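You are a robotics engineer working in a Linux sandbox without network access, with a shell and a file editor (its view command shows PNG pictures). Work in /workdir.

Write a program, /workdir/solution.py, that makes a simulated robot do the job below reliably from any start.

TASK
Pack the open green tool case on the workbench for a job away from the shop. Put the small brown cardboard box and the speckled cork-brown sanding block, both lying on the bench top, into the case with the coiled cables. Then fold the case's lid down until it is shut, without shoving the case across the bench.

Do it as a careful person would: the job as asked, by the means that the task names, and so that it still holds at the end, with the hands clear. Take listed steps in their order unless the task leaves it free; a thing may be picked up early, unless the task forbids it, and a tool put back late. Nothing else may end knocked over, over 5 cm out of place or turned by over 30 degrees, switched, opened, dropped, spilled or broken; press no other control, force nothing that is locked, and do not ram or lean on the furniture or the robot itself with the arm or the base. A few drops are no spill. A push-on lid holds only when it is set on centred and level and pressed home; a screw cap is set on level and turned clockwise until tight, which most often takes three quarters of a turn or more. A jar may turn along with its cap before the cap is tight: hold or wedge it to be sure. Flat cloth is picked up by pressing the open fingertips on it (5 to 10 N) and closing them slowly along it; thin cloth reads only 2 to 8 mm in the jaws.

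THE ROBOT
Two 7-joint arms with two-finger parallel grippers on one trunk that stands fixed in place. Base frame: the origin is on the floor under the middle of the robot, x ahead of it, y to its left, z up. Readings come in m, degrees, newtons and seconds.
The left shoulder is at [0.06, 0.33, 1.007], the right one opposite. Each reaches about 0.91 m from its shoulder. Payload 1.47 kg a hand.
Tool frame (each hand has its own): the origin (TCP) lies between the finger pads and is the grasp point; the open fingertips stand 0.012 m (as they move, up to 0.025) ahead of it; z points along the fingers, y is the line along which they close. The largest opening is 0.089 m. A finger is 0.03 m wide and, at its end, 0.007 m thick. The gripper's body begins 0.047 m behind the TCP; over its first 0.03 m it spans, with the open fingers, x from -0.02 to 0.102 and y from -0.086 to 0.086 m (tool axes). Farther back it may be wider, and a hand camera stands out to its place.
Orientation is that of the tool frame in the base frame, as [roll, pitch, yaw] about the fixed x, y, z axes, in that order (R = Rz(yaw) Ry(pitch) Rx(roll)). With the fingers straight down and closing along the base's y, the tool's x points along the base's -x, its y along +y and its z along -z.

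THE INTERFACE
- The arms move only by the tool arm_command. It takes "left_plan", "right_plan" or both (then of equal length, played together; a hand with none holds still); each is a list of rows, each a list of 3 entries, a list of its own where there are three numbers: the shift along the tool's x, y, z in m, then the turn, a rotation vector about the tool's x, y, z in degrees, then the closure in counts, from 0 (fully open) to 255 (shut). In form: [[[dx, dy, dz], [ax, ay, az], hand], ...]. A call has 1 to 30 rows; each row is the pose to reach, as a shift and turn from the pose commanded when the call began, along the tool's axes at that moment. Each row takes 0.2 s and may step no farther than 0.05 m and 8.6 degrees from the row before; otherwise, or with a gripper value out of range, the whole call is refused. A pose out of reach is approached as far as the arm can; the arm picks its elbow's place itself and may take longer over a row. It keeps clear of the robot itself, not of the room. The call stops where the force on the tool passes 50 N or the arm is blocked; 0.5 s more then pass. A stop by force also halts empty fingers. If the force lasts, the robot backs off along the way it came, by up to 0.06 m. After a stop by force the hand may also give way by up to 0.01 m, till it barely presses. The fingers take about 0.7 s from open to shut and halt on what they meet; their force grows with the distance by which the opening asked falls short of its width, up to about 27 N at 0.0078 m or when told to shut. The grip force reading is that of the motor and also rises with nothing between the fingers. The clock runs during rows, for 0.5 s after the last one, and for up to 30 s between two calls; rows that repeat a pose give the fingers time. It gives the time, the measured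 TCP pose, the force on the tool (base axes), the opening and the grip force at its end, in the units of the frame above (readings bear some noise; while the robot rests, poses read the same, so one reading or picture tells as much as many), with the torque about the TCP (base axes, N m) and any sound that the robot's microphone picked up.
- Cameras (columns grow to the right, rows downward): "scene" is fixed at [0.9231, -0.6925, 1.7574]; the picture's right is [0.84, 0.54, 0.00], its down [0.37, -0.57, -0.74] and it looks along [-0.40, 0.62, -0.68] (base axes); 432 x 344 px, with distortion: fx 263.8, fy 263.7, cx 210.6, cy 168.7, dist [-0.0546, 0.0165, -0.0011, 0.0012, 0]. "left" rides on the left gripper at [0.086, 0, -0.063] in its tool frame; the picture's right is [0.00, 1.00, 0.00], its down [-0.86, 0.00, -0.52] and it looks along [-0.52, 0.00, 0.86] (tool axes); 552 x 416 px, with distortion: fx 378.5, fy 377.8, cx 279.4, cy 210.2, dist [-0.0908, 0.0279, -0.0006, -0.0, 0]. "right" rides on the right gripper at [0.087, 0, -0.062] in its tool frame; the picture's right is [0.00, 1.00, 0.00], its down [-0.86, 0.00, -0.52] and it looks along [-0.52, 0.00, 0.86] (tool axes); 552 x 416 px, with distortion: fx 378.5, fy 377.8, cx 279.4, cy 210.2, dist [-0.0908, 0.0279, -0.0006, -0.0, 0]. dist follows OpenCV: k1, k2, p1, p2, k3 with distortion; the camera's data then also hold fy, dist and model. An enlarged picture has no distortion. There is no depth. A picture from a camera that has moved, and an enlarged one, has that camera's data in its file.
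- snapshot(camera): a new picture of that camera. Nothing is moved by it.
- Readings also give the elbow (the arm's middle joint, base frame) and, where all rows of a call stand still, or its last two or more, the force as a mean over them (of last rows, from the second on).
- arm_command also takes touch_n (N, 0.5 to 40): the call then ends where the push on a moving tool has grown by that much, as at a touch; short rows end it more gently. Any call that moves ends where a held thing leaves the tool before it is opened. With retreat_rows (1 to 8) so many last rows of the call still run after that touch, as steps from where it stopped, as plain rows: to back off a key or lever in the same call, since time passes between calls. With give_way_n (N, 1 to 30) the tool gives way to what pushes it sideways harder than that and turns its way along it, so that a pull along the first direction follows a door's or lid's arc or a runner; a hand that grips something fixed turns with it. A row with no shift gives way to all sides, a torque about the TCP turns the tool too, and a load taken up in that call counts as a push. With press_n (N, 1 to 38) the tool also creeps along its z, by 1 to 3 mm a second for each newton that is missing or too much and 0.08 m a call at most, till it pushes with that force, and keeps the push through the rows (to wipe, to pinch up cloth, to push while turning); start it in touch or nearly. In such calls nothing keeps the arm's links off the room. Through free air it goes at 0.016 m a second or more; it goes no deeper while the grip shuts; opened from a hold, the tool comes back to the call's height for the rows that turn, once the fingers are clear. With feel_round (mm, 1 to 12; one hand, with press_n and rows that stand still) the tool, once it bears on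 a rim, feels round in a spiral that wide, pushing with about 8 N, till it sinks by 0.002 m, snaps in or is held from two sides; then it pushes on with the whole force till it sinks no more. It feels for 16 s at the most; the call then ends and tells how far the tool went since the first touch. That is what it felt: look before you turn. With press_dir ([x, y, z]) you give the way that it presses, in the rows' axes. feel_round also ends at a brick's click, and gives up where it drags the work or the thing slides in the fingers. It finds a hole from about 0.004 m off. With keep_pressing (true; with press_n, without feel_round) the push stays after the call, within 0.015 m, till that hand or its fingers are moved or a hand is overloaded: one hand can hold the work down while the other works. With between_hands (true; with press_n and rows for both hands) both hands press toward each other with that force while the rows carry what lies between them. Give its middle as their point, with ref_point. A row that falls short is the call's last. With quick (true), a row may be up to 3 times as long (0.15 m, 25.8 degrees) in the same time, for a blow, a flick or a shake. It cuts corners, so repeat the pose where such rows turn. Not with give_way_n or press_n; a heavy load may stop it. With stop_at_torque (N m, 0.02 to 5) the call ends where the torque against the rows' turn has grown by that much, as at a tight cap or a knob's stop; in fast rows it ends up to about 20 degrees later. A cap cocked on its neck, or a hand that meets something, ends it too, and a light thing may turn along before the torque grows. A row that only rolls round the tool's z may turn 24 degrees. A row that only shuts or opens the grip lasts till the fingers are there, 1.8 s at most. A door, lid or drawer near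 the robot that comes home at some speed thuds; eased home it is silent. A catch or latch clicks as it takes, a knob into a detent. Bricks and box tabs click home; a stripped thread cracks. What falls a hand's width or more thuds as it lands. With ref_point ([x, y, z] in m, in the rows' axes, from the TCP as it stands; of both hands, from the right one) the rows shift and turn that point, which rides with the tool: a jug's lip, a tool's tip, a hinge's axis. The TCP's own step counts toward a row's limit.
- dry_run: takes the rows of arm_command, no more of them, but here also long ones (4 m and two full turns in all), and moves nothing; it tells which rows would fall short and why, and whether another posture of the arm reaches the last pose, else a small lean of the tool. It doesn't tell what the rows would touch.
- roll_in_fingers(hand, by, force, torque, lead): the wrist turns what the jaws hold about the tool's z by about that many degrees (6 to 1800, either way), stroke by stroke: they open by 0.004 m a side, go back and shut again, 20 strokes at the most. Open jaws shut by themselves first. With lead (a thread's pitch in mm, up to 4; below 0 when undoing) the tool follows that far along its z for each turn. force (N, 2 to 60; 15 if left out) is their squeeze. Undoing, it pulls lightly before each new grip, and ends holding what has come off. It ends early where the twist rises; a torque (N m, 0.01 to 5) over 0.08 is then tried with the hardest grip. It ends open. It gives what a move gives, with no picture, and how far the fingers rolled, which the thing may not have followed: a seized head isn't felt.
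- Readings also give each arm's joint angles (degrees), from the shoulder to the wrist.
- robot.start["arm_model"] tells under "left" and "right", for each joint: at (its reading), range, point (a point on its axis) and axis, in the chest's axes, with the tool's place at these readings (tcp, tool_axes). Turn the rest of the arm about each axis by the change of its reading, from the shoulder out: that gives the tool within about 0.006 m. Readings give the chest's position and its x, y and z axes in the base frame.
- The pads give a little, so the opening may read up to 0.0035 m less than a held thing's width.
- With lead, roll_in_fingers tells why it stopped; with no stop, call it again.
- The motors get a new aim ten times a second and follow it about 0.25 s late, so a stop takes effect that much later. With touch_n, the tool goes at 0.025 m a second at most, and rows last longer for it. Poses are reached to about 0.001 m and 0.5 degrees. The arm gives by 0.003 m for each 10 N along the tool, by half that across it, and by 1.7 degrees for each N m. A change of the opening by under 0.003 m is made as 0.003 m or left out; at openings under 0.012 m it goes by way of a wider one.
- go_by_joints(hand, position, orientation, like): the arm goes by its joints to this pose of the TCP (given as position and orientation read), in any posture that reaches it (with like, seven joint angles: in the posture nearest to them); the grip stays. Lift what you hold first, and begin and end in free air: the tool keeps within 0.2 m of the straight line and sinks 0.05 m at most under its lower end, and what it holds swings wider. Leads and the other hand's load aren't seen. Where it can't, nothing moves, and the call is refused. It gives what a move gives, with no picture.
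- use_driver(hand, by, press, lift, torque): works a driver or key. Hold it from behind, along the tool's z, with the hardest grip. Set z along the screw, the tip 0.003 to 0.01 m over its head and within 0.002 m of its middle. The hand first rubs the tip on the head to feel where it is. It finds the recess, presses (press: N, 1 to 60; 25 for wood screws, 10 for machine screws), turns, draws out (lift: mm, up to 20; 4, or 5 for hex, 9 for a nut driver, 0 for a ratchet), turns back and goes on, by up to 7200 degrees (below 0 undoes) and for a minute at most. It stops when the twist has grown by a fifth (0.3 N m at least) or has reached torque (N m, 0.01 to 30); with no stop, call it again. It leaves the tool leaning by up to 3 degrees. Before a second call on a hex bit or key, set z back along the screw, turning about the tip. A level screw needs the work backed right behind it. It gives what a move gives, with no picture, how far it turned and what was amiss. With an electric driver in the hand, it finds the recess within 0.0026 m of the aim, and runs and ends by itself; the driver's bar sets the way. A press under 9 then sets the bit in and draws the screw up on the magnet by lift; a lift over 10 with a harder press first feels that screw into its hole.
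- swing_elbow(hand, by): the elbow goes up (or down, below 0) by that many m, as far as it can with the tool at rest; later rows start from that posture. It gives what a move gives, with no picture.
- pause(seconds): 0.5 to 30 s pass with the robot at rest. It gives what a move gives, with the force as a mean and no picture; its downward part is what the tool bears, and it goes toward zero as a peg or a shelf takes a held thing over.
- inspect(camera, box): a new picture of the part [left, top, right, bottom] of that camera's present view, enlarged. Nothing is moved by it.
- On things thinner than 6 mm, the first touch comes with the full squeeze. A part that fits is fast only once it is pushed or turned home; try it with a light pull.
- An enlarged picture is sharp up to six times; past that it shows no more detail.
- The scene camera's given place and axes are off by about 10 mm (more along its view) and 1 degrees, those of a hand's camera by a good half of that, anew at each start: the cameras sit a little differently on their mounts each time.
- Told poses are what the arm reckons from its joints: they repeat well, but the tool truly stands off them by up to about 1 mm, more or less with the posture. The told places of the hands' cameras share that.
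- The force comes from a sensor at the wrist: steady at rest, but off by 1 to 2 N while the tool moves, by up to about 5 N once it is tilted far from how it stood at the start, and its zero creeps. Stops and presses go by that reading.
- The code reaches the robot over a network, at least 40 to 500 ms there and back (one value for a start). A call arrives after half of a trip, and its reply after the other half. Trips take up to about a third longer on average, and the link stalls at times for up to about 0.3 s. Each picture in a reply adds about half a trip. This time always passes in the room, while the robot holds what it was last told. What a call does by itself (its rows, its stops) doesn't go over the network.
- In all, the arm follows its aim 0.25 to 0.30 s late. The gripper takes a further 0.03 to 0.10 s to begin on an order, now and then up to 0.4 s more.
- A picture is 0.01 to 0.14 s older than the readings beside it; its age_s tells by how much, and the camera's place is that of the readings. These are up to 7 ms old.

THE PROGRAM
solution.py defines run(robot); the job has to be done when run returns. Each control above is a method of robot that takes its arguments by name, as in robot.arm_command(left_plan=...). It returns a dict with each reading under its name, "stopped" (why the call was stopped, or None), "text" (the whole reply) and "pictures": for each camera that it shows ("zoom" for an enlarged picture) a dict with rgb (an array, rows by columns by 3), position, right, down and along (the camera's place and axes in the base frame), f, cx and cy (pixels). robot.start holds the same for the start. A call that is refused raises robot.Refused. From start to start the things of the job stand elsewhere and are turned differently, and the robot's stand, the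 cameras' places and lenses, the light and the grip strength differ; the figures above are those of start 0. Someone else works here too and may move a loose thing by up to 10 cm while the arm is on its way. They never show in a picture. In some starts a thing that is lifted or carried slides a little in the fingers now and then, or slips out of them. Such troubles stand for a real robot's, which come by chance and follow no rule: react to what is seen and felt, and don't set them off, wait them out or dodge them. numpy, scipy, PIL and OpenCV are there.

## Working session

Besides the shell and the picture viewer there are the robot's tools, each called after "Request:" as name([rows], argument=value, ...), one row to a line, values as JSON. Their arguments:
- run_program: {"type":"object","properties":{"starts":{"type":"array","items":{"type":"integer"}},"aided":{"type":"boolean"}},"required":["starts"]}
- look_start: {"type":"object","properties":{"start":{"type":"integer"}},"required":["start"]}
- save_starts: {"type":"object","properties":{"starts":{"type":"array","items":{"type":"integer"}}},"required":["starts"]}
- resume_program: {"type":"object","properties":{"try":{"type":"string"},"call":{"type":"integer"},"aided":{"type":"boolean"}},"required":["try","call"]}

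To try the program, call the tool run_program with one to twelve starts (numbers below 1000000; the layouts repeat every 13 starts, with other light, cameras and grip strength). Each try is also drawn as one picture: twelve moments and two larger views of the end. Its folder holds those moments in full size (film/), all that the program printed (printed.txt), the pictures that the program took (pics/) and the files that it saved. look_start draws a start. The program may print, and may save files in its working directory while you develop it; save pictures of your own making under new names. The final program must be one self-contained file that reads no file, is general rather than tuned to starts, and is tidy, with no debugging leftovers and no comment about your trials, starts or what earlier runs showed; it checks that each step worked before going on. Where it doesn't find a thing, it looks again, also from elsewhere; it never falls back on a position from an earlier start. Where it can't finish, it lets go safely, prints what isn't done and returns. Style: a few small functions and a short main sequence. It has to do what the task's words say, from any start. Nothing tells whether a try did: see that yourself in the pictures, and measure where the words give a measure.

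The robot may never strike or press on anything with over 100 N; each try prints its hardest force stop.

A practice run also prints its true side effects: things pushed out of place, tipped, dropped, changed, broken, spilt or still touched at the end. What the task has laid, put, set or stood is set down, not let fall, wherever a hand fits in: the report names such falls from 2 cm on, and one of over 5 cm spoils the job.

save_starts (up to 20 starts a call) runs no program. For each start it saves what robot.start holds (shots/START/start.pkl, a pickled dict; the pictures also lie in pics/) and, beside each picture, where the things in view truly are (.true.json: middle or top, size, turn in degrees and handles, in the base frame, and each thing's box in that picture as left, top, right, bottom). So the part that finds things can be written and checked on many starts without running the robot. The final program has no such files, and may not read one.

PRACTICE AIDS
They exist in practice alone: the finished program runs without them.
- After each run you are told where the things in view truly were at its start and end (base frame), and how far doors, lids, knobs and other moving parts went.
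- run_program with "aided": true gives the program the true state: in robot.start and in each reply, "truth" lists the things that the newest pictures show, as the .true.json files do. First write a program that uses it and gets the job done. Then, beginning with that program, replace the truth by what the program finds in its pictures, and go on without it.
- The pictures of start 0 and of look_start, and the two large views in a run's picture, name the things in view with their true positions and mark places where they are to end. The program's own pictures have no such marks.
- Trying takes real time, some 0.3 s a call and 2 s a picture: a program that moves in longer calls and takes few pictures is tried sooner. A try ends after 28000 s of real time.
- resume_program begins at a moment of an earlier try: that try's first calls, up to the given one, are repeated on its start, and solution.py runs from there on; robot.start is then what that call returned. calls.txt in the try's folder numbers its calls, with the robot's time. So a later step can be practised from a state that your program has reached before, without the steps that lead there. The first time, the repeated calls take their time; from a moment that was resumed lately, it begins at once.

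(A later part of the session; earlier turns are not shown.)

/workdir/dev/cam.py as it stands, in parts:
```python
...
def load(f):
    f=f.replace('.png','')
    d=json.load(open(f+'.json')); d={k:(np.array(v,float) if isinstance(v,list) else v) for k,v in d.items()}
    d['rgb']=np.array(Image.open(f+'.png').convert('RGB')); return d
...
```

```bash
cd /workdir && cat dev/main.py
```

```text
"""Pack the cardboard box and the sanding block into the tool case, then fold its lid shut.

Lengths are in metres, angles in degrees. The right hand looks and packs, the left works the lid.
The case's own frame lies in the middle of its rim, with y pointing from the handle to the hinge.
"""
import itertools
from typing import NamedTuple

import cv2
import numpy as np
from scipy.optimize import least_squares
from scipy.spatial.transform import Rotation

BENCH, COILS, RIM = 0.86, 0.883, 0.911      # heights of the bench top, the cables' top, the case's rim
CARRY = 0.945                               # and of a carried item's underside
TRAY, ROOM = (0.285, 0.32), (0.26, 0.295)   # the case's outside and inside
HINGE, LID_OPEN = (0, 0.16, 0.003), 105
KNOB, KNOB_WIDTH = (-0.1275, -0.339), 0.03  # the lid's corner knob, from the hinge with the lid shut
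SHOULDER, REACH = np.array([0.06, -0.33, 1.007]), 0.625
MAX_OPENING, PLAY = 0.089, 0.016            # of the fingers, and their play around an item
LIKELY, SURE = 0.3, 0.5                     # scores of a sighting: worth a closer look, and good enough

# What the hand keeps off, in the case's frame: middle and size.
SOLIDS = [((0, 0, -0.101), (2, 2, 0.1)),                                        # bench
          ((0, 0, -0.048), (*TRAY, 0.01)),                                      # floor of the case
          ((0, -0.171, -0.025), (0.285, 0.047, 0.054)),                         # front wall and handle
          ((0, 0.154, -0.025), (0.285, 0.013, 0.054)),                          # back wall
          ((0, 0.24, 0.15), (0.285, 0.1, 0.4)),                                 # open lid
          ((0.24, -0.45, -0.025), (0.2, 0.5, 0.05)),                            # the bench's busy side
          *[((s * 0.136, 0, -0.025), (0.013, 0.32, 0.054)) for s in (-1, 1)],   # side walls
          *[((s * 0.092, -0.18, 0), (0.04, 0.04, 0.046)) for s in (-1, 1)]]     # latches

# Where to look from, in the case's frame: x, y, z, heading, and the camera's tilt away from the robot.
OVER_CASE = [(-0.06, -0.06, 0.28, 10, 0), (-0.06, -0.08, 0.26, 55, 3), (-0.09, -0.11, 0.28, -10, 6)]
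OVER_BENCH = [(-0.07, -0.38, 0.31, 0, 0), (-0.06, -0.22, 0.26, 10, 0), (-0.04, -0.52, 0.28, -20, 8)]
TOUR = [(-0.13, -0.21, 0.24, 160, 25), (-0.06, -0.21, 0.26, 95, 25), (-0.03, -0.34, 0.29, 25, 25),
        (-0.04, -0.49, 0.29, -30, 10), OVER_BENCH[0], OVER_CASE[1]]

# The middles of a cube's faces and edges, its corners, and the 24 ways to lay it down.
GRID = np.array(list(itertools.product((-1.0, 0.0, 1.0), repeat=3)))
FACES, EDGES, CORNERS = (GRID[abs(GRID).sum(1) == n] for n in (1, 2, 3))
WAYS = Rotation.create_group("O").as_matrix().round()
UP, FLIP = np.array([0.0, 0.0, 1.0]), np.diag([1.0, -1.0, -1.0])


class Item(NamedTuple):
    name: str
    size: tuple
    speckled: bool   # cork all over, or else plain card with print on its top
    squeeze: float   # how far under its width the fingers are told to shut: about 2.5 N a millimetre
    spot: tuple      # x, y and heading in the case, where the cables bear it level


class Place(NamedTuple):
    """A cuboid in the room: its middle, its axes, its size along them, and how well it was seen."""
    at: np.ndarray
    axes: np.ndarray
    size: np.ndarray
    score: float = 0.0

    def point(self, *offset):
        return self.at + self.axes @ offset

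    def local(self, points):
        return (points - self.at) @ self.axes

    def corners(self):
        return self.at + CORNERS * self.size / 2 @ self.axes.T

    def renamed(self, way):
        """The same cuboid, with other faces called its top and front."""
        return self._replace(axes=self.axes @ way, size=self.size @ abs(way))

    def topped(self, direction):
        return self if self.axes[:, 2] @ direction > 0 else self.renamed(FLIP)

    def lifted(self, by):
        return self._replace(at=self.at + by * UP)


class Bench(NamedTuple):
    """What is known of the bench: its colour, the last seen place of each thing, and the items laid in."""
    wood: np.ndarray
    places: dict
    laid: set

    @property
    def case(self):
        return self.places["case"]


class Unfinished(Exception):
    pass


ITEMS = [Item("cardboard box", (0.07, 0.06, 0.045), False, 0.0045, (-0.055, 0.06, 45)),
         Item("sanding block", (0.108, 0.06, 0.028), True, 0.015, (0.0, -0.06, 0))]


def turn(axes, degrees):
    return Rotation.from_euler(axes, degrees, degrees=True).as_matrix()


def facing(heading, lean=0):
    """Fingers down with the camera's side toward the heading, their tips leaning that way."""
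    return turn("z", heading) @ FLIP @ turn("y", lean)


def angle(axes, others):
    return np.degrees(Rotation.from_matrix(axes.T @ others).magnitude())


def level(case, x, y, heading, base, size):
    """An item's place if it lay level at that spot of the case's frame, its underside at that height."""
    return Place(case.point(x, y, base + size[2] / 2 - RIM), case.axes @ turn("z", heading), size)


def within(case, points):
    return bool(np.all(abs(case.local(points)[..., :2]) < np.divide(ROOM, 2)))


# ---------------------------------------------------------------- seeing

class View:
    """An undistorted picture, with its camera's pose corrected by a mounting error."""

    def __init__(self, picture, error=np.zeros(6)):
        self.lens = np.array([[picture["f"], 0, picture["cx"]], [0, picture["fy"], picture["cy"]], [0, 0, 1]])
        self.rgb = cv2.undistort(np.ascontiguousarray(picture["rgb"]), self.lens, np.array(picture["dist"], float))
        r, g, b = cv2.split(np.log(self.rgb.astype(np.float32) + 8))
        self.colours = np.dstack([g, r - g, g - b])    # brightness, redness, yellowness
        self.vivid = self.colours * np.float32([1, 3, 2])
        self.told = np.array(picture["position"]), np.column_stack([picture[k] for k in ("right", "down", "along")])
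        self.mount(error)
        self.scale = picture["f"] / max((COILS - self.position[2]) / self.axes[2, 2], 0.1)    # pixels a metre

    def mount(self, error):
        position, axes = self.told
        self.position, self.axes = position + axes @ error[:3], axes @ Rotation.from_rotvec(error[3:]).as_matrix()

    def rays(self, pixels):
        rays = np.c_[pixels, np.ones(len(pixels))] @ np.linalg.inv(self.lens).T @ self.axes.T
        return rays / np.linalg.norm(rays, axis=1, keepdims=True)

    def project(self, points):
        seen = (points - self.position) @ self.axes @ self.lens.T
        return np.float32(seen[..., :2] / seen[..., 2:])

    def smooth(self, image, cell):
        return cv2.GaussianBlur(image, (0, 0), max(0.45 * cell * self.scale, 0.6))

    def greenness(self):
        return np.clip((0.08 - self.smooth(self.colours[..., 1], 0.002)) / 0.14, 0, 1)

    def material(self, item, wood):
        """Where the picture is a little redder than the bench, and as speckled or plain as the item."""
        _, red, yellow = cv2.split(self.smooth(self.colours, 0.003) - wood)
        brown = np.clip((red - 0.005) / 0.02, 0, 1) * (red < 0.15) * (yellow > -0.05) * (yellow < 0.2)
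        contrast = cv2.cornerMinEigenVal(self.smooth(self.colours[..., 0], 0.0018), int(0.008 * self.scale) + 1)
        return np.float32(brown * ((contrast > (25 / self.scale) ** 2) == item.speckled))

    def plan(self, image, at, axes, n, cell):
        """The image as a map of the plane through a point, n cells to each side of it."""
        x, y = axes[:, :2].T * cell
        warp = self.lens @ self.axes.T @ np.c_[x, y, at - n * (x + y) - self.position]
        return cv2.warpPerspective(image.astype(np.float32), warp, (2 * n + 1, 2 * n + 1),
                                   flags=cv2.WARP_INVERSE_MAP | cv2.INTER_LINEAR)


def mounting_error(views):
    """The shift and turn of a hand's camera that make the sight lines of matched features meet."""
    sift = cv2.SIFT_create(contrastThreshold=0.015, enable_precise_upscale=True)
    features = [sift.detectAndCompute(cv2.cvtColor(view.rgb, cv2.COLOR_RGB2GRAY), None) for view in views]
    pairs = []
    for (a, (keys_a, codes_a)), (b, (keys_b, codes_b)) in itertools.combinations(zip(views, features), 2):
        good = [m for m, n in cv2.BFMatcher().knnMatch(codes_a, codes_b, k=2) if m.distance < 0.7 * n.distance]
        if len(good) > 5:
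            pairs.append((a, b, [keys_a[m.queryIdx].pt for m in good], [keys_b[m.trainIdx].pt for m in good]))

    def misses(error):
        for view in views:
            view.mount(error)
        found = [error / np.repeat([0.02, 0.04], 3)]
        for a, b, pixels_a, pixels_b in pairs:
            base, rays_b = b.position - a.position, b.rays(pixels_b)
            normal_a, normal_b = np.cross(base, a.rays(pixels_a)), np.cross(base, rays_b)
            found.append(a.lens[0, 0] * np.sum(normal_a * rays_b, 1) / np.sqrt(np.sum(normal_a**2 + normal_b**2, 1)))
        return np.concatenate(found)

    error = np.zeros(6)
    for scale in (5, 1.5, 0.5):
        error = least_squares(misses, error, loss="cauchy", f_scale=scale, x_scale=0.01).x
    return error


def outline(length, width):
    """A rectangle's half sides, each as x, y, the axis that crosses it, and its length."""
    signs = list(itertools.product((-1, 1), repeat=2))
    return ([(s * length / 2, t * width / 4, 0, width / 2) for s, t in signs]
            + [(t * length / 4, s * width / 2, 1, length / 2) for s, t in signs])


def edge_map(colours, seen, across, cells):
    """Log score, at each cell of a map, of a sharp straight edge that many cells long."""
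    long = int(0.45 * cells) * 2 + 1
    window = (long, 1) if across else (1, long)
    step = cv2.blur(cv2.Sobel(colours, -1, 1 - across, across, ksize=1), window)
    step = np.linalg.norm(np.atleast_3d(step), axis=2)
    step = np.maximum(step - np.minimum(np.roll(step, 3, 1 - across), np.roll(step, -3, 1 - across)), 0)
    return np.log(np.where(cv2.blur(seen, window) > 0.7, (step + 0.005) / (step + 0.06), 0.25))


def scan(view, image, edges, material, guess, span, turns, cell):
    """The level face near a guess whose edges show best and that is of the material."""
    image = view.smooth(image, cell)
    inner = np.pad(np.ones(np.subtract(material.shape, 10)), 5)
    m = int(span / cell)
    n = m + int(0.7 * max(guess.size[:2]) / cell) + 5
    face = tuple(int(0.42 * side / cell) * 2 + 1 for side in guess.size[:2])
    best = guess._replace(score=-1)
    for axes in (guess.axes @ turn("z", degrees) for degrees in turns):
        plan, seen, filled = (view.plan(im, guess.at, axes, n, cell) for im in (image, inner, material * inner))
        seen = cv2.erode(seen, np.ones((3, 3)))
        maps = {kind: edge_map(plan, seen, kind[0], kind[1] / cell) for kind in {edge[2:] for edge in edges}}
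        score = np.exp(np.mean([cv2.getRectSubPix(maps[across, length], (2 * m + 1,) * 2, (n + x / cell, n + y / cell))
                                for x, y, across, length in edges], axis=0))
        score *= (cv2.blur(filled, face) / np.maximum(cv2.blur(seen, face), 0.4))[n - m:n + m + 1, n - m:n + m + 1]
        row, column = np.unravel_index(score.argmax(), score.shape)
        if score[row, column] > best.score:
            best = Place(guess.at + axes @ [column - m, row - m, 0] * cell, axes, guess.size, score[row, column])
    return best


def fit_case(view, near, span):
    edges = outline(*TRAY)[:4] + [(x, TRAY[1] / 2, 1, 0.1) for x in (-0.05, 0.05)] + [(0, -TRAY[1] / 2, 1, 0.1)]
    handle = [(0, -0.191, 1, 0.1), (0, -0.174, 1, 0.1)]
    green, guess = view.greenness(), Place(np.r_[near[:2], RIM], np.eye(3), np.r_[TRAY, 0])
    rough = scan(view, 0.4 * green, edges + handle, green, guess, span, np.arange(-45, 46, 3), 0.005)
    return scan(view, 0.4 * green, edges, green, rough, 0.012, np.arange(-3, 3.1, 0.25), 0.001)


def sightings(view, item, wood):
    """The item's likeliest level places in a view, one for each face that may be on top, best first."""
    found, material = [], view.material(item, wood)
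    for way in np.eye(3), turn("x", 90).round(), turn("y", 90).round():
        size = item.size @ abs(way)
        height = view.position[2] - (BENCH + 0.005 + size[2])
        guess = Place(view.position - view.axes[:, 2] * height / view.axes[2, 2], np.eye(3), size)
        face = scan(view, view.vivid, outline(*size[:2]), material, guess, 0.7 * height, range(0, 180, 5), 0.003)
        found.append(face.lifted(-size[2] / 2).renamed(way.T))
    return sorted(found, key=lambda place: -place.score)


def likeness(view, image, material, size, at, axes, slack):
    """For many poses of a cuboid, how well the faces in sight show their edges and material."""
    def drawn(points):
        return view.project(at[:, None] + (points.reshape(-1, 3) * size / 2) @ axes.transpose(0, 2, 1))

    def read(picture, pixels):
        return cv2.remap(picture, pixels.reshape(len(at), -1, 2), None, cv2.INTER_LINEAR, None, cv2.BORDER_REPLICATE)

    lines = drawn(EDGES[:, None] + (EDGES == 0)[:, None] * np.linspace(-0.85, 0.85, 8)[:, None]).reshape(-1, 12, 8, 2)
    across = (lines[:, :, -1:] - lines[:, :, :1])[..., ::-1] * np.float32([1, -1])
    across *= slack * view.scale / (np.linalg.norm(across, axis=-1, keepdims=True) + 0.001)
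    bands = [read(image, lines + k * across).reshape(-1, 12, 2, 4, 3).mean(3) for k in (-3, -1, 1, 3)]
    before, step, after = np.linalg.norm(np.diff(bands, axis=0), axis=-1)
    step = np.maximum(step - np.minimum(before, after), 0)
    edged = np.exp(np.log((step / (step + 0.08)).mean(-1) + 0.1) @ (EDGES @ FACES.T == 1) / 4)
    filled = read(material, drawn(FACES[:, None] + (FACES == 0)[:, None] * GRID * 0.7)).reshape(-1, 6, 27).mean(-1)
    eye = np.einsum("ni,nij->nj", view.position - at, axes)
    shown = np.maximum(eye @ FACES.T / (abs(FACES) @ size / 2) - 1, 1e-6)
    return np.average(edged, 1, shown ** 1.5) * np.average(0.1 + 0.9 * filled, 1, shown)


def settled(place):
    """The place made level if it nearly is, and no lower than the bench."""
    top = max(FACES @ place.axes.T, key=lambda normal: normal[2])
    if top[2] > 0.98:
        place = place._replace(axes=Rotation.from_rotvec(np.cross(top, UP)).as_matrix() @ place.axes)
    return place.lifted(max(BENCH - place.corners()[:, 2].min(), 0))


def fit_item(views, item, wood, guesses, spread):
    """The pose that suits all the views best, by a search that narrows down from around the guesses."""
    random, size = np.random.default_rng(0), guesses[0].size
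    maps = [(view, view.smooth(view.vivid, 0.002), view.material(item, wood)) for view in views]
    at, axes = (np.repeat([guess[k] for guess in guesses], 8, axis=0) for k in (0, 1))
    for spread in np.geomspace(spread, 0.03, 22):
        steps = random.normal(0, spread, (len(at), 24, 6)) * (random.random((len(at), 24, 6)) < 0.6)
        steps[:, 0] = 0
        at = (at[:, None] + 0.015 * steps[..., :3]).reshape(-1, 3)
        axes = np.repeat(axes, 24, axis=0) @ Rotation.from_rotvec(0.4 * steps[..., 3:].reshape(-1, 3)).as_matrix()
< truncated lines 294-310 >
... line of print runs along the middle of the place's top face."""
    rows = view.plan(view.colours[..., 0], place.point(0, 0, place.size[2] / 2), place.axes, 18, 0.001).mean(1)
    bands = np.convolve(rows, np.ones(7) / 7, "valid")
    return np.max(np.minimum(bands[:-18], bands[18:]) - bands[9:-9]) > 0.05


# ---------------------------------------------------------------- moving

class Arm:
    """One hand, with its latest readings and picture."""

    def __init__(self, robot, hand):
        self.robot, self.hand, self.reply = robot, hand, robot.start
        self.opening, self.gripped = MAX_OPENING, 0.0
        self.camera_error, self.view = np.zeros(6), None

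    def read(self, name):
        return self.reply[f"{self.hand}_{name}"]

    @property
    def pose(self):
        return np.array(self.read("position")), turn("xyz", self.read("orientation"))

    def move(self, *poses, step=0.035, **options):
        """Go through the poses in straight lines; tells whether the last one was reached."""
        path = [self.pose]
        for p, R in poses:
            p0, R0 = path[-1]
            spin = Rotation.from_matrix(R0.T @ R).as_rotvec()
            n = int(max(np.linalg.norm(p - p0) / step, np.degrees(np.linalg.norm(spin)) / 7)) + 1
            path += [(p0 + (p - p0) * k / n, R0 @ Rotation.from_rotvec(spin * k / n).as_matrix())
                     for k in range(1, n + 1)]
        path = path[1:] + path[-1:]
        closure = round(255 * (1 - self.opening / MAX_OPENING))
        for first in range(0, len(path), 30):
            (p0, R0), part = self.pose, path[first:first + 30]
            rows = [[((p - p0) @ R0).tolist(), Rotation.from_matrix(R0.T @ R).as_rotvec(degrees=True).tolist(), closure]
                    for p, R in part]
            self.reply = self.robot.arm_command(**{self.hand + "_plan": rows}, **options)
            if self.reply["stopped"]:
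                return False
        return np.linalg.norm(self.pose[0] - path[-1][0]) < 0.006

    def move_by_joints(self, pose, like):
        """Go to a pose in free air in a posture that is far from the joints' limits."""
        orientation = Rotation.from_matrix(pose[1]).as_euler("xyz", degrees=True)
        try:
            self.reply = self.robot.go_by_joints(hand=self.hand, position=pose[0].tolist(),
                                                 orientation=orientation.tolist(), like=like)
        except self.robot.Refused:
            self.move(pose)

    def grip(self, width, squeeze):
        """Shut the fingers on something that wide; tells whether it is there."""
        self.gripped, self.opening = width, width - squeeze
        self.move(self.pose)
        return self.holds()

    def holds(self):
        return abs(self.read("width") - self.gripped) < 0.006 and self.read("grip_force") > 3

    def let_go(self):
        """Open just clear of what was gripped and draw back along the fingers, then up."""
        if self.gripped:
            self.opening = min(max(self.gripped, self.read("width")) + PLAY, MAX_OPENING)
            self.gripped = 0.0
            self.move(self.pose)
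        p, R = self.pose
        self.move((p - 0.05 * R[:, 2], R), (p - 0.05 * R[:, 2] + 0.04 * UP, R), step=0.02)

    def park(self):
        self.opening = MAX_OPENING
        if self.hand == "left":
            self.move((np.array([0.22, 0.53, 1.31]), facing(-90)))
        else:
            self.move((np.array([0.48, -0.42, 1.22]), facing(0, 25)))
            if abs(self.read("joint angles")[2]) > 40:
                self.move_by_joints(self.pose, like=[-5, -25, -5, 108, -3, 66, -8])

    def look(self):
        self.view = View(self.robot.snapshot(camera=self.hand)["pictures"][self.hand], self.camera_error)
        return self.view

    def look_from(self, case, lookout):
        *offset, heading, tilt = lookout
        self.opening = MAX_OPENING
        self.move((case.point(*offset), case.axes @ turn("y", -tilt) @ facing(heading, 31)))
        return self.look()

    def look_at(self, case, point, side=(0, 0, 0)):
        """Look at a point from close above it, or swung over to a side by that many radians."""
        point = case.point(*np.clip(case.local(point), (-0.14, -0.66, -0.02), (0.12, 0.07, 0.02)))
        R = Rotation.from_rotvec(np.cross(UP, side)).as_matrix() @ facing(20, 31)
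        self.opening = MAX_OPENING
        self.move((point - R @ (-0.054, 0, 0.169), R))
        return self.look()


def hand_at(place, lean, back=0.0):
    """The hand's pose that grips a place across its y, or so far behind that along the fingers."""
    R = place.axes @ facing(0, lean)
    return place.point(0, 0, 0.015) - back * R[:, 2], R


def stretch(p, R):
    """How far the right arm has to reach, from the shoulder to the wrist, for a pose."""
    wrist = p - 0.246 * R[:, 2] - SHOULDER
    along = wrist @ R[:, 2]
    return np.hypot(along, np.linalg.norm(wrist - along * R[:, 2]) - 0.076)


def trouble(place, lean, solids):
    """A penalty for gripping at a place where the hand would run into something or be out of reach."""
    p, R = hand_at(place, lean)
    half = (place.size[1] + PLAY) / 2
    fingers = [(x, side * (half + y), z) for x in (-0.015, 0, 0.015) for side in (-1, 1)
               for y, z in ((0, 0.02), (0.007, 0.02), (0.012, 0), (0.025, -0.025))]
    body = list(itertools.product(np.linspace(-0.02, 0.11, 7), np.linspace(-0.086, 0.086, 9), [-0.043]))
    points = p + np.r_[fingers, body, CORNERS * (0.04, 0.04, 0.05) - (0, 0, 0.15)] @ R.T
    gap = min(np.max(abs(solid.local(points)) - solid.size / 2, axis=1).min() for solid in solids)
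    return 50000 * max(0.003 - gap, 0) + 10000 * max(stretch(p + 0.085 * UP, R) - REACH, 0)


def choose_grip(bench, item, refused):
    """How to hold the item and where to lay it: upright in the case if one grip will do, else on the bench."""
    case, place = bench.case, bench.places[item]
    others = [bench.places[other] for other in ITEMS if other != item]
    solids = others + [Place(case.point(*at), case.axes, np.array(size)) for at, size in SOLIDS]
    aside = next((-0.02, y, 90) for y in (-0.33, -0.45, -0.57)
                 if all(abs(case.local(other.at)[1] - y) > 0.115 for other in others))
    options = []
    for way, lean in itertools.product(WAYS, range(-25, 70, 5)):
        held = place.renamed(way)
        p, R = hand_at(held, lean)
        if held.size[1] + PLAY > MAX_OPENING or R[2, 2] > -0.35:
            continue
        cost = trouble(held, lean, solids) + angle(R, facing(45, 20)) + 2 * abs(lean - 20)
        cost += abs(way[:, 1]) @ (60, 0, 300) + 400 * (1 - way[2, 2])
        cost += 300 * sum(np.linalg.norm(p - p0) < 0.015 and angle(R, R0) < 22 for p0, R0 in refused)
        for spot, base, detour in [(aside, BENCH, 150)] + [(item.spot, COILS, 0)] * int(way[2, 2] == 1):
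            target = level(case, *spot, base, held.size)
            options.append((cost + detour + trouble(target, lean, solids), held, lean, target))
    return min(options, key=lambda option: option[0])[1:]


# ---------------------------------------------------------------- the job

def survey(arm, laid):
    """Look the bench over, set the hand's camera right, and find the case and the items."""
    first = {camera: View(picture) for camera, picture in arm.robot.start["pictures"].items()}
    case = max((fit_case(view, (0.65, 0.0), 0.4) for view in first.values()), key=lambda place: place.score)
    views = [arm.look_from(case, lookout) for lookout in TOUR]
    arm.camera_error = mounting_error(views + [first[arm.hand]])
    view = views[TOUR.index(OVER_BENCH[0])]
    wood = np.median(view.plan(view.colours, case.point(0, -0.4, BENCH - RIM), case.axes, 60, 0.002), axis=(0, 1))
    bench = Bench(wood, {"case": case}, laid)
    find_case(arm, bench)
    for item in reversed(ITEMS):
        locate(arm, bench, item)
    return bench


def find_case(arm, bench):
    """Note the open case's exact place, as seen from right above it."""
    for lookout in OVER_CASE * 2:
        seen = fit_case(arm.look_from(bench.case, lookout), bench.case.at, 0.2)
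        overhead = np.linalg.norm(seen.at - bench.case.at) < 0.05
        if seen.score > 0.25:
            bench.places["case"] = seen
        if seen.score > 0.4 and overhead:
            return
    raise Unfinished("I can't make out the open case")


def leads(arm, bench, item):
    """Points where the item may lie: its last known place, then what shows from each lookout."""
    if item in bench.places:
        yield bench.places[item].at
    for lookout in (OVER_BENCH + OVER_CASE) * 2:
        best = sightings(arm.look_from(bench.case, lookout), item, bench.wood)[0]
        if best.score > LIKELY:
            yield best.at


def locate(arm, bench, item):
    """Note the item's place, as seen from above and from the side."""
    for lead in leads(arm, bench, item):
        above = arm.look_at(bench.case, lead)
        guesses = sightings(above, item, bench.wood)
        if guesses[0].score > LIKELY:
            aslant = arm.look_at(bench.case, guesses[0].at, (0, -0.42, 0))
            place = find_item([above, aslant], item, bench.wood, guesses)
            if place.score > SURE:
                bench.places[item] = place
                return place
    raise Unfinished(f"I can't find the {item.name}")


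def find_top(arm, bench, item):
    """Note which way up the box has fallen, from where its print is."""
    place = bench.places[item].topped((-0.1, -0.3, 1))
    view = arm.look_at(bench.case, place.at, 0.55 * place.axes[:, 2])
    bench.places[item] = place if shows_print(view, place) else place.renamed(FLIP)


def take(arm, bench, item, held, lean):
    """Come down on the item, looking once more on the way, and grip it; tells whether it is held."""
    arm.opening, before = held.size[1] + PLAY, arm.view
    if not (arm.move(hand_at(held.lifted(0.06), lean, 0.055)) and arm.move(hand_at(held, lean, 0.055), touch_n=5)):
        return False
    seen = fit_item([before, arm.look()], item, bench.wood, [held], 0.15)
    if seen.score < 0.42 or np.linalg.norm(seen.at - held.at) > 0.012:
        return False
    arm.move(hand_at(held, lean), touch_n=5)
    return np.linalg.norm(arm.pose[0] - hand_at(held, lean)[0]) < 0.01 and arm.grip(held.size[1], item.squeeze)


def route(case, held, target):
    """The places that the item passes: over the case's wall with the fingers' line along that wall."""
    _, y, _ = case.local(held.at)
    across = held.axes[:, 1] @ case.axes
    stations = [(0, y, np.clip(np.degrees(np.arctan2(-across[0], across[1])), -80, 180))]
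    if within(case, target.at) and not within(case, held.at):
        stations += [(0, max(y, -0.27), 90), (-0.015, -0.1, 90)]
    stations = [level(case, *station, CARRY, held.size) for station in stations]
    return [held.lifted(0.05), *stations, target.lifted(CARRY - target.corners()[:, 2].min())]


def set_down(arm, place, lean):
    """Lower the held item till it is borne; tells whether it was still in the fingers then."""
    if arm.holds() and arm.move(hand_at(place.lifted(0.03), lean), step=0.02):
        arm.move(hand_at(place.lifted(-0.02), lean), step=0.004, touch_n=3)
    return arm.holds()


def carry(arm, case, held, lean, target):
    """Bring the held item to the target, or else put it back; tells whether it was set down there."""
    if arm.move(*[hand_at(place, lean) for place in route(case, held, target)], step=0.025):
        return set_down(arm, target, lean)
    if arm.holds():
        arm.move(hand_at(held.lifted(0.085), lean), step=0.025)
        set_down(arm, held, lean)
    return False


def stowed(case, place):
    return within(case, place.corners()) and place.corners()[:, 2].max() < CARRY


def pack(arm, bench, item):
    """Keep at the item until it has been set down in the case and is seen lying upright there."""
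    refused = []
    for attempt in range(10):
        place = locate(arm, bench, item)
        if item in bench.laid and stowed(bench.case, place) and place.axes[2, 2] > 0.96:
            return
        bench.laid.discard(item)
        if attempt and not item.speckled:
            find_top(arm, bench, item)
        held, lean, target = choose_grip(bench, item, refused)
        if not take(arm, bench, item, held, lean):
            refused.append(hand_at(held, lean))
        elif carry(arm, bench.case, held, lean, target) and within(bench.case, target.at):
            bench.laid.add(item)
        bench.places[item] = target._replace(at=np.r_[arm.pose[0][:2], target.at[2]])
        arm.let_go()
        if item not in bench.laid:
            arm.park()
            find_case(arm, bench)
    if not stowed(bench.case, locate(arm, bench, item)):
        raise Unfinished(f"I can't get the {item.name} into the case")
    bench.laid.add(item)


def at_knob(case, opened, over=0.044):
    """The pose for pinching the knob from the lid's outer side, with the lid open by that angle."""
    lid = case.axes @ turn("x", -opened)
    return case.point(*HINGE) + lid @ [*KNOB, over], lid @ facing(-90)


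def fold_lid(arm, case):
    """Pinch the lid's knob, lead it round the hinge and ease it home; tells whether it came all the way."""
    behind_lid = np.array([0.30, 0.58, 1.33]), turn("xz", [-LID_OPEN, 20]) @ facing(-90)
    arm.move_by_joints(behind_lid, like=[-32, 17, -55, 95, 110, 161, -90])
    arm.opening = 2 * KNOB_WIDTH
    arm.move(at_knob(case, LID_OPEN, 0.11), at_knob(case, LID_OPEN, 0.07))
    arm.move(at_knob(case, LID_OPEN), touch_n=4)
    if arm.grip(KNOB_WIDTH, 0.01) and arm.move(*[at_knob(case, opened) for opened in range(LID_OPEN - 3, 3, -3)]):
        arm.move(at_knob(case, -0.8), step=0.003, touch_n=4)
    home = arm.holds() and arm.pose[0][2] < at_knob(case, 0.8)[0][2]
    arm.let_go()
    return home


def lid_covers(arm, case):
    view = arm.look_from(case, OVER_CASE[0])
    return view.plan(view.greenness(), case.point(0, 0, 0.04), case.axes, 50, 0.002).mean() > 0.9


def shut_lid(left, right, bench):
    for _ in range(3):
        find_case(right, bench)
        right.park()
        home = fold_lid(left, bench.case)
        left.park()
        if lid_covers(right, bench.case):
            if home:
                return
            break
    raise Unfinished("I can't get the lid all the way down")


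def run(robot):
    left, right, laid = Arm(robot, "left"), Arm(robot, "right"), set()
    try:
        left.park()
        bench = survey(right, laid)
        for item in ITEMS * 2:      # the second round checks that both still lie as they were laid
            pack(right, bench, item)
        shut_lid(left, right, bench)
        print("Both things are in the case and its lid is shut.")
    except Unfinished as reason:
        to_do = [f"pack the {item.name}" for item in ITEMS if item not in laid] + ["shut the lid"]
        print(f"{reason}. Not done: {', '.join(to_do)}.")
    right.park()
```

```bash
cd /workdir && cat dev/debug_tail.py dev/drop_tail.py dev/sumlog.py dev/kin.py; cat /tmp/p.py; ls runs
```

```text
# ---- debug wrappers
_LOG = []
def _log(*a): _LOG.append(' '.join(str(x) for x in a))
def _fmt(p): return None if p is None else '%s h%.0f z%s %s s%.2f' % (np.round(p.at, 3).tolist(), np.degrees(np.arctan2(-p.axes[0, 1], p.axes[1, 1])), np.round(p.axes[:, 2], 2).tolist(), np.round(np.array(p.size) * 1000).astype(int).tolist(), p.score)
_move = Arm.move
def _m(self, *poses, **o):
    ok = _move(self, *poses, **o); r = self.reply; h = self.hand
    _log('%.1f' % r['t'], h, np.round(poses[-1][0], 3).tolist(), 'dz %.4f err %.4f' % (self.pose[0][2] - poses[-1][0][2], np.linalg.norm(self.pose[0] - poses[-1][0])), 'str %.3f' % stretch(*poses[-1]) if h == 'right' else '', ok, str(r['stopped'])[:70], [int(a) for a in r[h + '_joint angles']], 'elb', np.round(r[h + '_elbow'], 2).tolist(), r[h + '_contact_force'], r[h + '_width'], r[h + '_grip_force'], r.get('heard', ''))
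    return ok
Arm.move = _m
_mbj = Arm.move_by_joints
def _j(self, pose, like):
    _mbj(self, pose, like); _log('%.1f' % self.reply['t'], 'JOINTS', self.hand, self.read('joint angles'), self.read('position'), self.reply['stopped'])
Arm.move_by_joints = _j
def _wrapf(name, fmt):
    f = globals()[name]
    def g(*a, **k):
        r = f(*a, **k); _log('   ', name, [x.name for x in a if isinstance(x, Item)], fmt(r)); return r
    globals()[name] = g
for _n in ('fit_case', 'fit_item', 'locate'): _wrapf(_n, _fmt)
_wrapf('sightings', lambda g: _fmt(g[0]))
_wrapf('choose_grip', lambda r: '%s lean %d -> %s' % (_fmt(r[0]), r[1], np.round(r[2].at, 3).tolist()))
_wrapf('mounting_error', lambda e: e.round(5).tolist())
for _n in ('fold_lid', 'lid_covers', 'take', 'carry', 'shows_print'): _wrapf(_n, str)
_run = run
def run(robot):
    try: _run(robot)
    finally: open('log.txt', 'w').write('\n'.join(_LOG) + '\n')


# ---- test harness: the first carry of each item opens the fingers in motion at a random point
_carry = carry
_dropped = set()
_RANGE = (-0.25, -0.08)
class _Proxy:
    def __init__(self, arm, case, y): self.arm, self.robot, self.case, self.y, self.done = arm, arm.robot, case, y, False
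    def __getattr__(self, name): return getattr(self.robot, name)
    def arm_command(self, right_plan, **o):
        p, R = self.arm.pose
        ks = [k for k, row in enumerate(right_plan) if self.case.local(p + R @ row[0])[1] >= self.y]
        if self.done or not ks or o: return self.robot.arm_command(right_plan=right_plan, **o)
        self.done, k = True, ks[0]
        wide = round(255 * (1 - (self.arm.gripped + 0.006) / MAX_OPENING))
        rows = right_plan[:k] + [[r[0], r[1], wide] for r in right_plan[k:k + 3]]
        _log('DROP at', self.case.local(p + R @ right_plan[k][0]).round(3))
        return dict(self.robot.arm_command(right_plan=rows), stopped='test drop', right_grip_force=0)
def carry(arm, case, held, lean, target):
    key = max(held.size) > 0.1
    if key not in _dropped:
        _dropped.add(key)
        arm.robot = _Proxy(arm, case, np.random.default_rng(int(abs(arm.camera_error[0]) * 1e9) + key + _SEED).uniform(*_RANGE))
    try: return _carry(arm, case, held, lean, target)
    finally:
        if isinstance(arm.robot, _Proxy): arm.robot = arm.robot.robot
_SEED = 0
import sys,re
for d in sys.argv[1:]:
    print('==',d)
    for l in open(d+'/log.txt'):
        l=l.rstrip()
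        if re.search(r'DROP|JOINTS right|locate|choose_grip|take.*False|carry.*False|shows_print|fold_lid.*False|lid_covers.*False|crack',l) or (' False ' in l and 'changed by as' not in l): print('  ',re.sub(r'\[-?\d+(, -?\d+){6}\] elb \[.*?\]','',l.strip().replace(', ',',').replace('cardboard ','').replace('sanding ',''))[:150])
import numpy as np, pickle
from scipy.spatial.transform import Rotation as Rot
from scipy.optimize import least_squares
S=pickle.load(open('/workdir/shots/0/start.pkl','rb'))
DOWN = np.diag([-1.,1,-1])
def rz(a): return Rot.from_euler('z',a,degrees=True).as_matrix()
def rx(a): return Rot.from_euler('x',a,degrees=True).as_matrix()
def ry(a): return Rot.from_euler('y',a,degrees=True).as_matrix()
def fk(hand,q,pts=False):
    m=S['arm_model'][hand]
    R=np.eye(3); t=np.zeros(3); P=[]
    for i in range(7):
        a=np.array(m['axis'][i]); a/=np.linalg.norm(a); p=np.array(m['point'][i])
        P.append(R@p+t+[0,0,1.007])
        Ri=Rot.from_rotvec(a*np.radians(q[i]-m['at'][i])).as_matrix()
        t=t+R@(p-Ri@p); R=R@Ri
    pos=R@np.array(m['tcp'])+t+[0,0,1.007]; Rt=R@np.array(m['tool_axes']).T
    return (pos,Rt,P) if pts else (pos,Rt)
def ik(hand,p,R,q0,w=1e-4):
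    m=S['arm_model'][hand]; lo,hi=np.array(m['range']).T
    q0=np.clip(q0,lo+1,hi-1)
    def f(q):
        a,b=fk(hand,q)
        return np.r_[a-p,0.2*Rot.from_matrix(b.T@R).as_rotvec(),w*np.radians(q-q0)]
    r=least_squares(f,q0,bounds=(lo,hi),x_scale=50)
    return r.x,np.linalg.norm(r.fun[:6])
if __name__=='__main__':
    np.set_printoptions(precision=3,suppress=True)
    print(fk('right',[116.2, -15.0, -100.1, 62.1, -16.2, 114.4, -171.1]))
    for h in ('left','right'):
        p,R,P=fk(h,np.zeros(7),True); print(p,R,np.array(P))
    for q4 in range(120,182,6):
        p,R,P=fk('right',[0,0,0,q4,0,0,0],True); print(q4,np.linalg.norm(P[4]-P[0]))
    for q4 in range(-3,60,6):
        p,R,P=fk('right',[0,0,0,q4,0,0,0],True); print(q4,np.linalg.norm(P[4]-P[0]))
import sys,os; os.environ['M']='main'; sys.path.insert(0,'/workdir/dev'); sys.argv=sys.argv[:1]
from ts import *
import main,json
def show(name,bench,item):
    t=time.time(); held,lean,target=choose_grip(bench,item,[]); c=bench.case
    solids=[bench.places[o] for o in ITEMS if o!=item]+[Place(c.point(*a),c.axes,np.array(s)) for a,s in SOLIDS]
    R=hand_at(held,lean)[1]
    print(name,'w%d h%4.0f lean %3d abs %2.0f'%(held.size[1]*1000,np.degrees(np.arctan2(R[0,1],-R[1,1])),lean,np.degrees(np.arccos(-R[2,2]))),'case ' if within(c,target.at) else 'BENCH','up%d'%(held.size[2]*1000),'tr %d %d'%(trouble(held,lean,solids),trouble(target,lean,solids)),'str %.3f'%max(stretch(*hand_at(p,lean)) for p in route(c,held,target)),'%.1fs'%(time.time()-t))
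for s in range(13):
    d=json.load(open(sorted(glob.glob(f'/workdir/shots/{s}/pics/*scene*.true.json'))[0])); d={t['name']:t for t in (d if isinstance(d,list) else d.get('things',d))}
    case=Place(np.r_[d['small tool case']['top'][:2],RIM],np.eye(3),np.r_[TRAY,0])
    b=Bench(None,{'case':case,**{i:Place(np.array(d[i.name]['centre']),turn('z',d[i.name]['yaw']),np.array(i.size)) for i in ITEMS}},set())
    show('%d box'%s,b,ITEMS[0]); b.places[ITEMS[0]]=level(case,*ITEMS[0].spot,COILS,np.array(ITEMS[0].size)); show('%d blk'%s,b,ITEMS[1])
fits=pickle.load(open('/workdir/dev/drop_fits.pkl','rb'))
for name,item,views,wood,c,t in samples():
    case=Place(c[0],np.eye(3),np.r_[TRAY,0]); p=settled(Place(*fits[name])._replace(size=np.array(item.size))).topped((0,-0.3,1))
    o=ITEMS[1-ITEMS.index(item)]
    op=level(case,*o.spot,COILS,np.array(o.size)) if item.speckled else level(case,0.03,-0.47,30,BENCH,np.array(o.size))
    for q in [p]+([p.renamed(FLIP)] if not item.speckled and t['tilt'] in(0,90) else []):
        show(name+str(np.round(q.axes[:,2],1)),Bench(None,{'case':case,item:q,o:op},set()),item)
002_start0
003_start0
004_start0
005_start0
006_start0
007_start0
008_start1
008_start10
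008_start11
008_start12
008_start2
008_start3
008_start4
008_start5
008_start6
008_start7
008_start8
008_start9
009_start13
009_start14
010_start15
010_start16
010_start17
010_start18
010_start19
010_start20
010_start21
010_start22
010_start23
010_start24
010_start25
011_start20
011_start21
012_start14
012_start15
012_start17
012_start20
012_start22
012_start25
013_start17
013_start20
013_start25
014_start0
014_start1
014_start10
014_start2
014_start3
014_start4
014_start5
014_start6
014_start8
014_start9
015_start0
015_start2
015_start4
```

```bash
cd /workdir && sed -n 290,315p dev/main.py; echo ------; grep -n "left\|fold_lid\|lid_covers" runs/015_start2/log.txt | cut -c1-260; echo; grep -n "left\|fold_lid\|lid_covers" runs/015_start4/log.txt | cut -c1-260
```

```text
        steps[:, 0] = 0
        at = (at[:, None] + 0.015 * steps[..., :3]).reshape(-1, 3)
        axes = np.repeat(axes, 24, axis=0) @ Rotation.from_rotvec(0.4 * steps[..., 3:].reshape(-1, 3)).as_matrix()
        scores = np.prod([likeness(*seen, size, at, axes, 0.001 + 0.004 * spread) for seen in maps], axis=0)
        winners = scores.reshape(-1, 24).argmax(1) + np.arange(0, len(scores), 24)
        winners = winners[np.argsort(-scores[winners])][:max(8, int(0.85 * len(winners)))]
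        at, axes, scores = at[winners], axes[winners], scores[winners]
    return settled(Place(at[0], axes[0], size, scores[0] ** (1 / len(views))))


def find_item(views, item, wood, guesses):
    """The item's pose in the views, be it level as guessed or leaning on something."""
    leaning = [guesses[0]._replace(axes=guess.axes @ turn(axis, degrees))
               for guess in guesses[:2] for axis in "xyz" for degrees in (-40, 40)]
    near, far = fit_item(views, item, wood, guesses, 0.25), fit_item(views, item, wood, guesses + leaning, 1)
    return (far if far.score > near.score + 0.02 else near).topped(UP)


def shows_print(view, place):
    """Whether a dark line of print runs along the middle of the place's top face."""
    rows = view.plan(view.colours[..., 0], place.point(0, 0, place.size[2] / 2), place.axes, 18, 0.001).mean(1)
    bands = np.convolve(rows, np.ones(7) / 7, "valid")
    return np.max(np.minimum(bands[:-18], bands[18:]) - bands[9:-9]) > 0.05


# ---------------------------------------------------------------- moving
------
1:3.4 left [0.22, 0.53, 1.31] dz -0.0002 err 0.0005  True None [16, -30, -31, 75, -19, 129, -114] elb [-0.04, 0.39, 1.28] [0.0, 0.2, -0.2] 0.0888 0.1 
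210:328.7 left [0.3, 0.58, 1.33] dz 0.0000 err 0.0003  True None [40, -35, -94, 95, 67, 120, -88] elb [-0.04, 0.48, 1.24] [-0.1, -0.7, 0.2] 0.0888 0.0 
211:328.7 JOINTS left [40.0, -35.9, -94.1, 95.3, 67.5, 120.9, -88.9] [0.3002, 0.5802, 1.33] None
212:331.9 left [0.565, 0.398, 1.223] dz -0.0005 err 0.0006  True None [100, -49, -108, 85, 56, 98, -99] elb [0.15, 0.55, 1.18] [0.2, -0.2, -0.5] 0.06 0.1 
213:333.8 left [0.565, 0.373, 1.23] dz 0.0007 err 0.0008  True None [99, -47, -106, 88, 57, 95, -99] elb [0.15, 0.55, 1.19] [0.4, -0.3, -0.4] 0.06 0.1 
214:335.2 left [0.565, 0.373, 1.231] dz 0.0000 err 0.0005  True None [99, -47, -106, 88, 57, 95, -99] elb [0.15, 0.55, 1.19] [-1.3, 1.2, -0.2] 0.03 27.4 
215:342.8 left [0.563, -0.089, 0.993] dz 0.0306 err 0.0317  False None [175, -61, -90, 65, -58, 91, -26] elb [0.32, 0.3, 1.15] [-0.9, -1.6, -1.5] 0.03 27.3 
216:344.1 left [0.563, -0.081, 1.024] dz 0.0000 err 0.0006  True None [175, -61, -90, 64, -58, 91, -26] elb [0.32, 0.3, 1.15] [0.2, 0.0, 0.0] 0.0456 0.0 thud
217:344.9 left [0.564, -0.071, 1.113] dz -0.0805 err 0.0808  False None [175, -60, -89, 63, -57, 92, -26] elb [0.32, 0.3, 1.15] [0.4, 0.4, 0.0] 0.0456 0.1 
218:    fold_lid [] False
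219:350.3 left [0.22, 0.53, 1.31] dz -0.0025 err 0.0029  True None [93, -56, -14, 64, -52, 165, -55] elb [0.09, 0.55, 1.21] [0.3, 0.3, 0.2] 0.0888 0.0 
221:    lid_covers [] True

1:3.9 left [0.22, 0.53, 1.31] dz -0.0009 err 0.0014  True None [24, -33, -32, 75, -22, 131, -109] elb [-0.04, 0.41, 1.28] [-0.3, 0.1, -0.2] 0.0888 0.1 
155:272.1 left [0.3, 0.58, 1.33] dz 0.0013 err 0.0014  True None [39, -45, -86, 96, 60, 112, -85] elb [-0.06, 0.5, 1.22] [-0.1, 1.9, -2.8] 0.0888 0.0 
156:272.1 JOINTS left [39.8, -45.5, -86.0, 96.0, 60.3, 112.8, -85.1] [0.2999, 0.5806, 1.3313] None
157:275.5 left [0.514, 0.4, 1.223] dz -0.0005 err 0.0007  True None [86, -49, -98, 97, 54, 96, -100] elb [0.1, 0.56, 1.19] [-0.8, 1.6, -3.0] 0.06 0.1 
158:277.7 left [0.513, 0.375, 1.23] dz -0.0003 err 0.0005  True None [85, -47, -96, 100, 56, 93, -101] elb [0.1, 0.55, 1.2] [-0.6, 1.7, -2.9] 0.06 0.1 
159:279.9 left [0.514, 0.375, 1.23] dz 0.0001 err 0.0006  True None [85, -47, -96, 100, 55, 94, -101] elb [0.1, 0.56, 1.2] [-0.8, 2.1, -2.9] 0.03 26.9 
160:288.9 left [0.511, -0.088, 0.993] dz 0.0001 err 0.0004  True None [78, 34, -53, 79, 33, 77, -66] elb [0.14, 0.15, 1.23] [-0.5, 3.3, -1.7] 0.03 26.9 
161:292.9 left [0.511, -0.095, 0.953] dz 0.0048 err 0.0049  False stopped in row 15 (left hand): the force on the tool changed by as muc [76, 40, -51, 75, 31, 78, -63] elb [0.15, 0.13, 1.21] [1.4, 0.1, 0.3] 0.03 27.6 
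162:294.6 left [0.511, -0.096, 0.958] dz 0.0001 err 0.0001  True None [76, 40, -51, 75, 31, 78, -63] elb [0.15, 0.13, 1.21] [-0.5, 0.0, -0.1] 0.0456 0.1 
163:297.1 left [0.511, -0.095, 1.048] dz 0.0002 err 0.0007  True None [70, 39, -49, 59, 28, 92, -60] elb [0.17, 0.14, 1.21] [-0.3, 0.2, -0.1] 0.0456 0.1 
164:    fold_lid [] True
165:302.9 left [0.22, 0.53, 1.31] dz -0.0004 err 0.0008  True None [74, -51, -24, 68, -45, 152, -73] elb [0.03, 0.53, 1.23] [-0.3, -0.3, -0.2] 0.0883 0.1 
167:    lid_covers [] True
```

```bash
cd /workdir && python - <<'E'
import pickle
S=pickle.load(open('shots/0/start.pkl','rb'))
for h in ('left','right'):
    m=S['arm_model'][h]
    print(h)
    for k,v in m.items(): print('  ',k,v)
print([k for k in S])
E
grep -rn "dry_run" dev/*.py | head; grep -l dry_run runs/*/calls.txt | head
```

```text
left
   at [34.88, -2.29, 8.04, 54.03, 0.38, 128.18, -136.88]
   range [[-175.0, 175.0], [-116.0, 118.0], [-175.0, 175.0], [-3.0, 181.0], [-175.0, 175.0], [-95.0, 178.0], [-175.0, 175.0]]
   point [[0.06, 0.33, 0.0], [0.06, 0.33, 0.0], [0.0504, 0.3367, 0.2928], [0.0888, 0.301, 0.2948], [0.2497, 0.1493, 0.5677], [0.2497, 0.1493, 0.5677], [0.3053, 0.0973, 0.4707]]
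   axis [[0.0, 0.0, -1.0], [0.5718, 0.8204, 0.0], [0.0327, -0.0228, -0.9992], [0.6809, 0.7324, 0.0056], [-0.573, 0.5374, -0.6188], [0.6839, 0.7296, 0.0004], [-0.0008, 0.0002, 1.0]]
   slides [False, False, False, False, False, False, False]
   tcp [0.3054, 0.0973, 0.3209]
   tool_axes [[-1.0, 0.0005, -0.0008], [0.0005, 1.0, -0.0002], [0.0008, -0.0002, -1.0]]
right
   at [44.47, -10.72, -3.34, 63.28, -0.74, 127.43, -139.27]
   range [[-175.0, 175.0], [-116.0, 118.0], [-175.0, 175.0], [-3.0, 181.0], [-175.0, 175.0], [-95.0, 178.0], [-175.0, 175.0]]
   point [[0.06, -0.33, 0.0], [0.06, -0.33, 0.0], [0.0211, -0.3682, 0.2879], [0.06, -0.3343, 0.2976], [0.2312, -0.1884, 0.5673], [0.2312, -0.1884, 0.5673], [0.2887, -0.1388, 0.4703]]
   axis [[0.0, 0.0, 1.0], [-0.7005, 0.7136, 0.0], [-0.1327, -0.1303, 0.9826], [-0.6585, 0.7525, 0.0108], [0.602, 0.518, 0.6076], [-0.6526, 0.7577, 0.0005], [-0.0005, 0.0003, -1.0]]
   slides [False, False, False, False, False, False, False]
   tcp [0.2887, -0.1387, 0.3205]
   tool_axes [[-1.0, -0.0001, 0.0005], [-0.0001, 1.0, 0.0003], [-0.0005, 0.0003, -1.0]]
['stopped', 'text', 't', 'left_position', 'left_orientation', 'left_contact_force', 'left_moment', 'left_width', 'left_grip_force', 'left_joint angles', 'left_elbow', 'right_position', 'right_orientation', 'right_contact_force', 'right_moment', 'right_width', 'right_grip_force', 'right_joint angles', 'right_elbow', 'chest position', 'chest axes', 'pictures', 'arm_model']
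```

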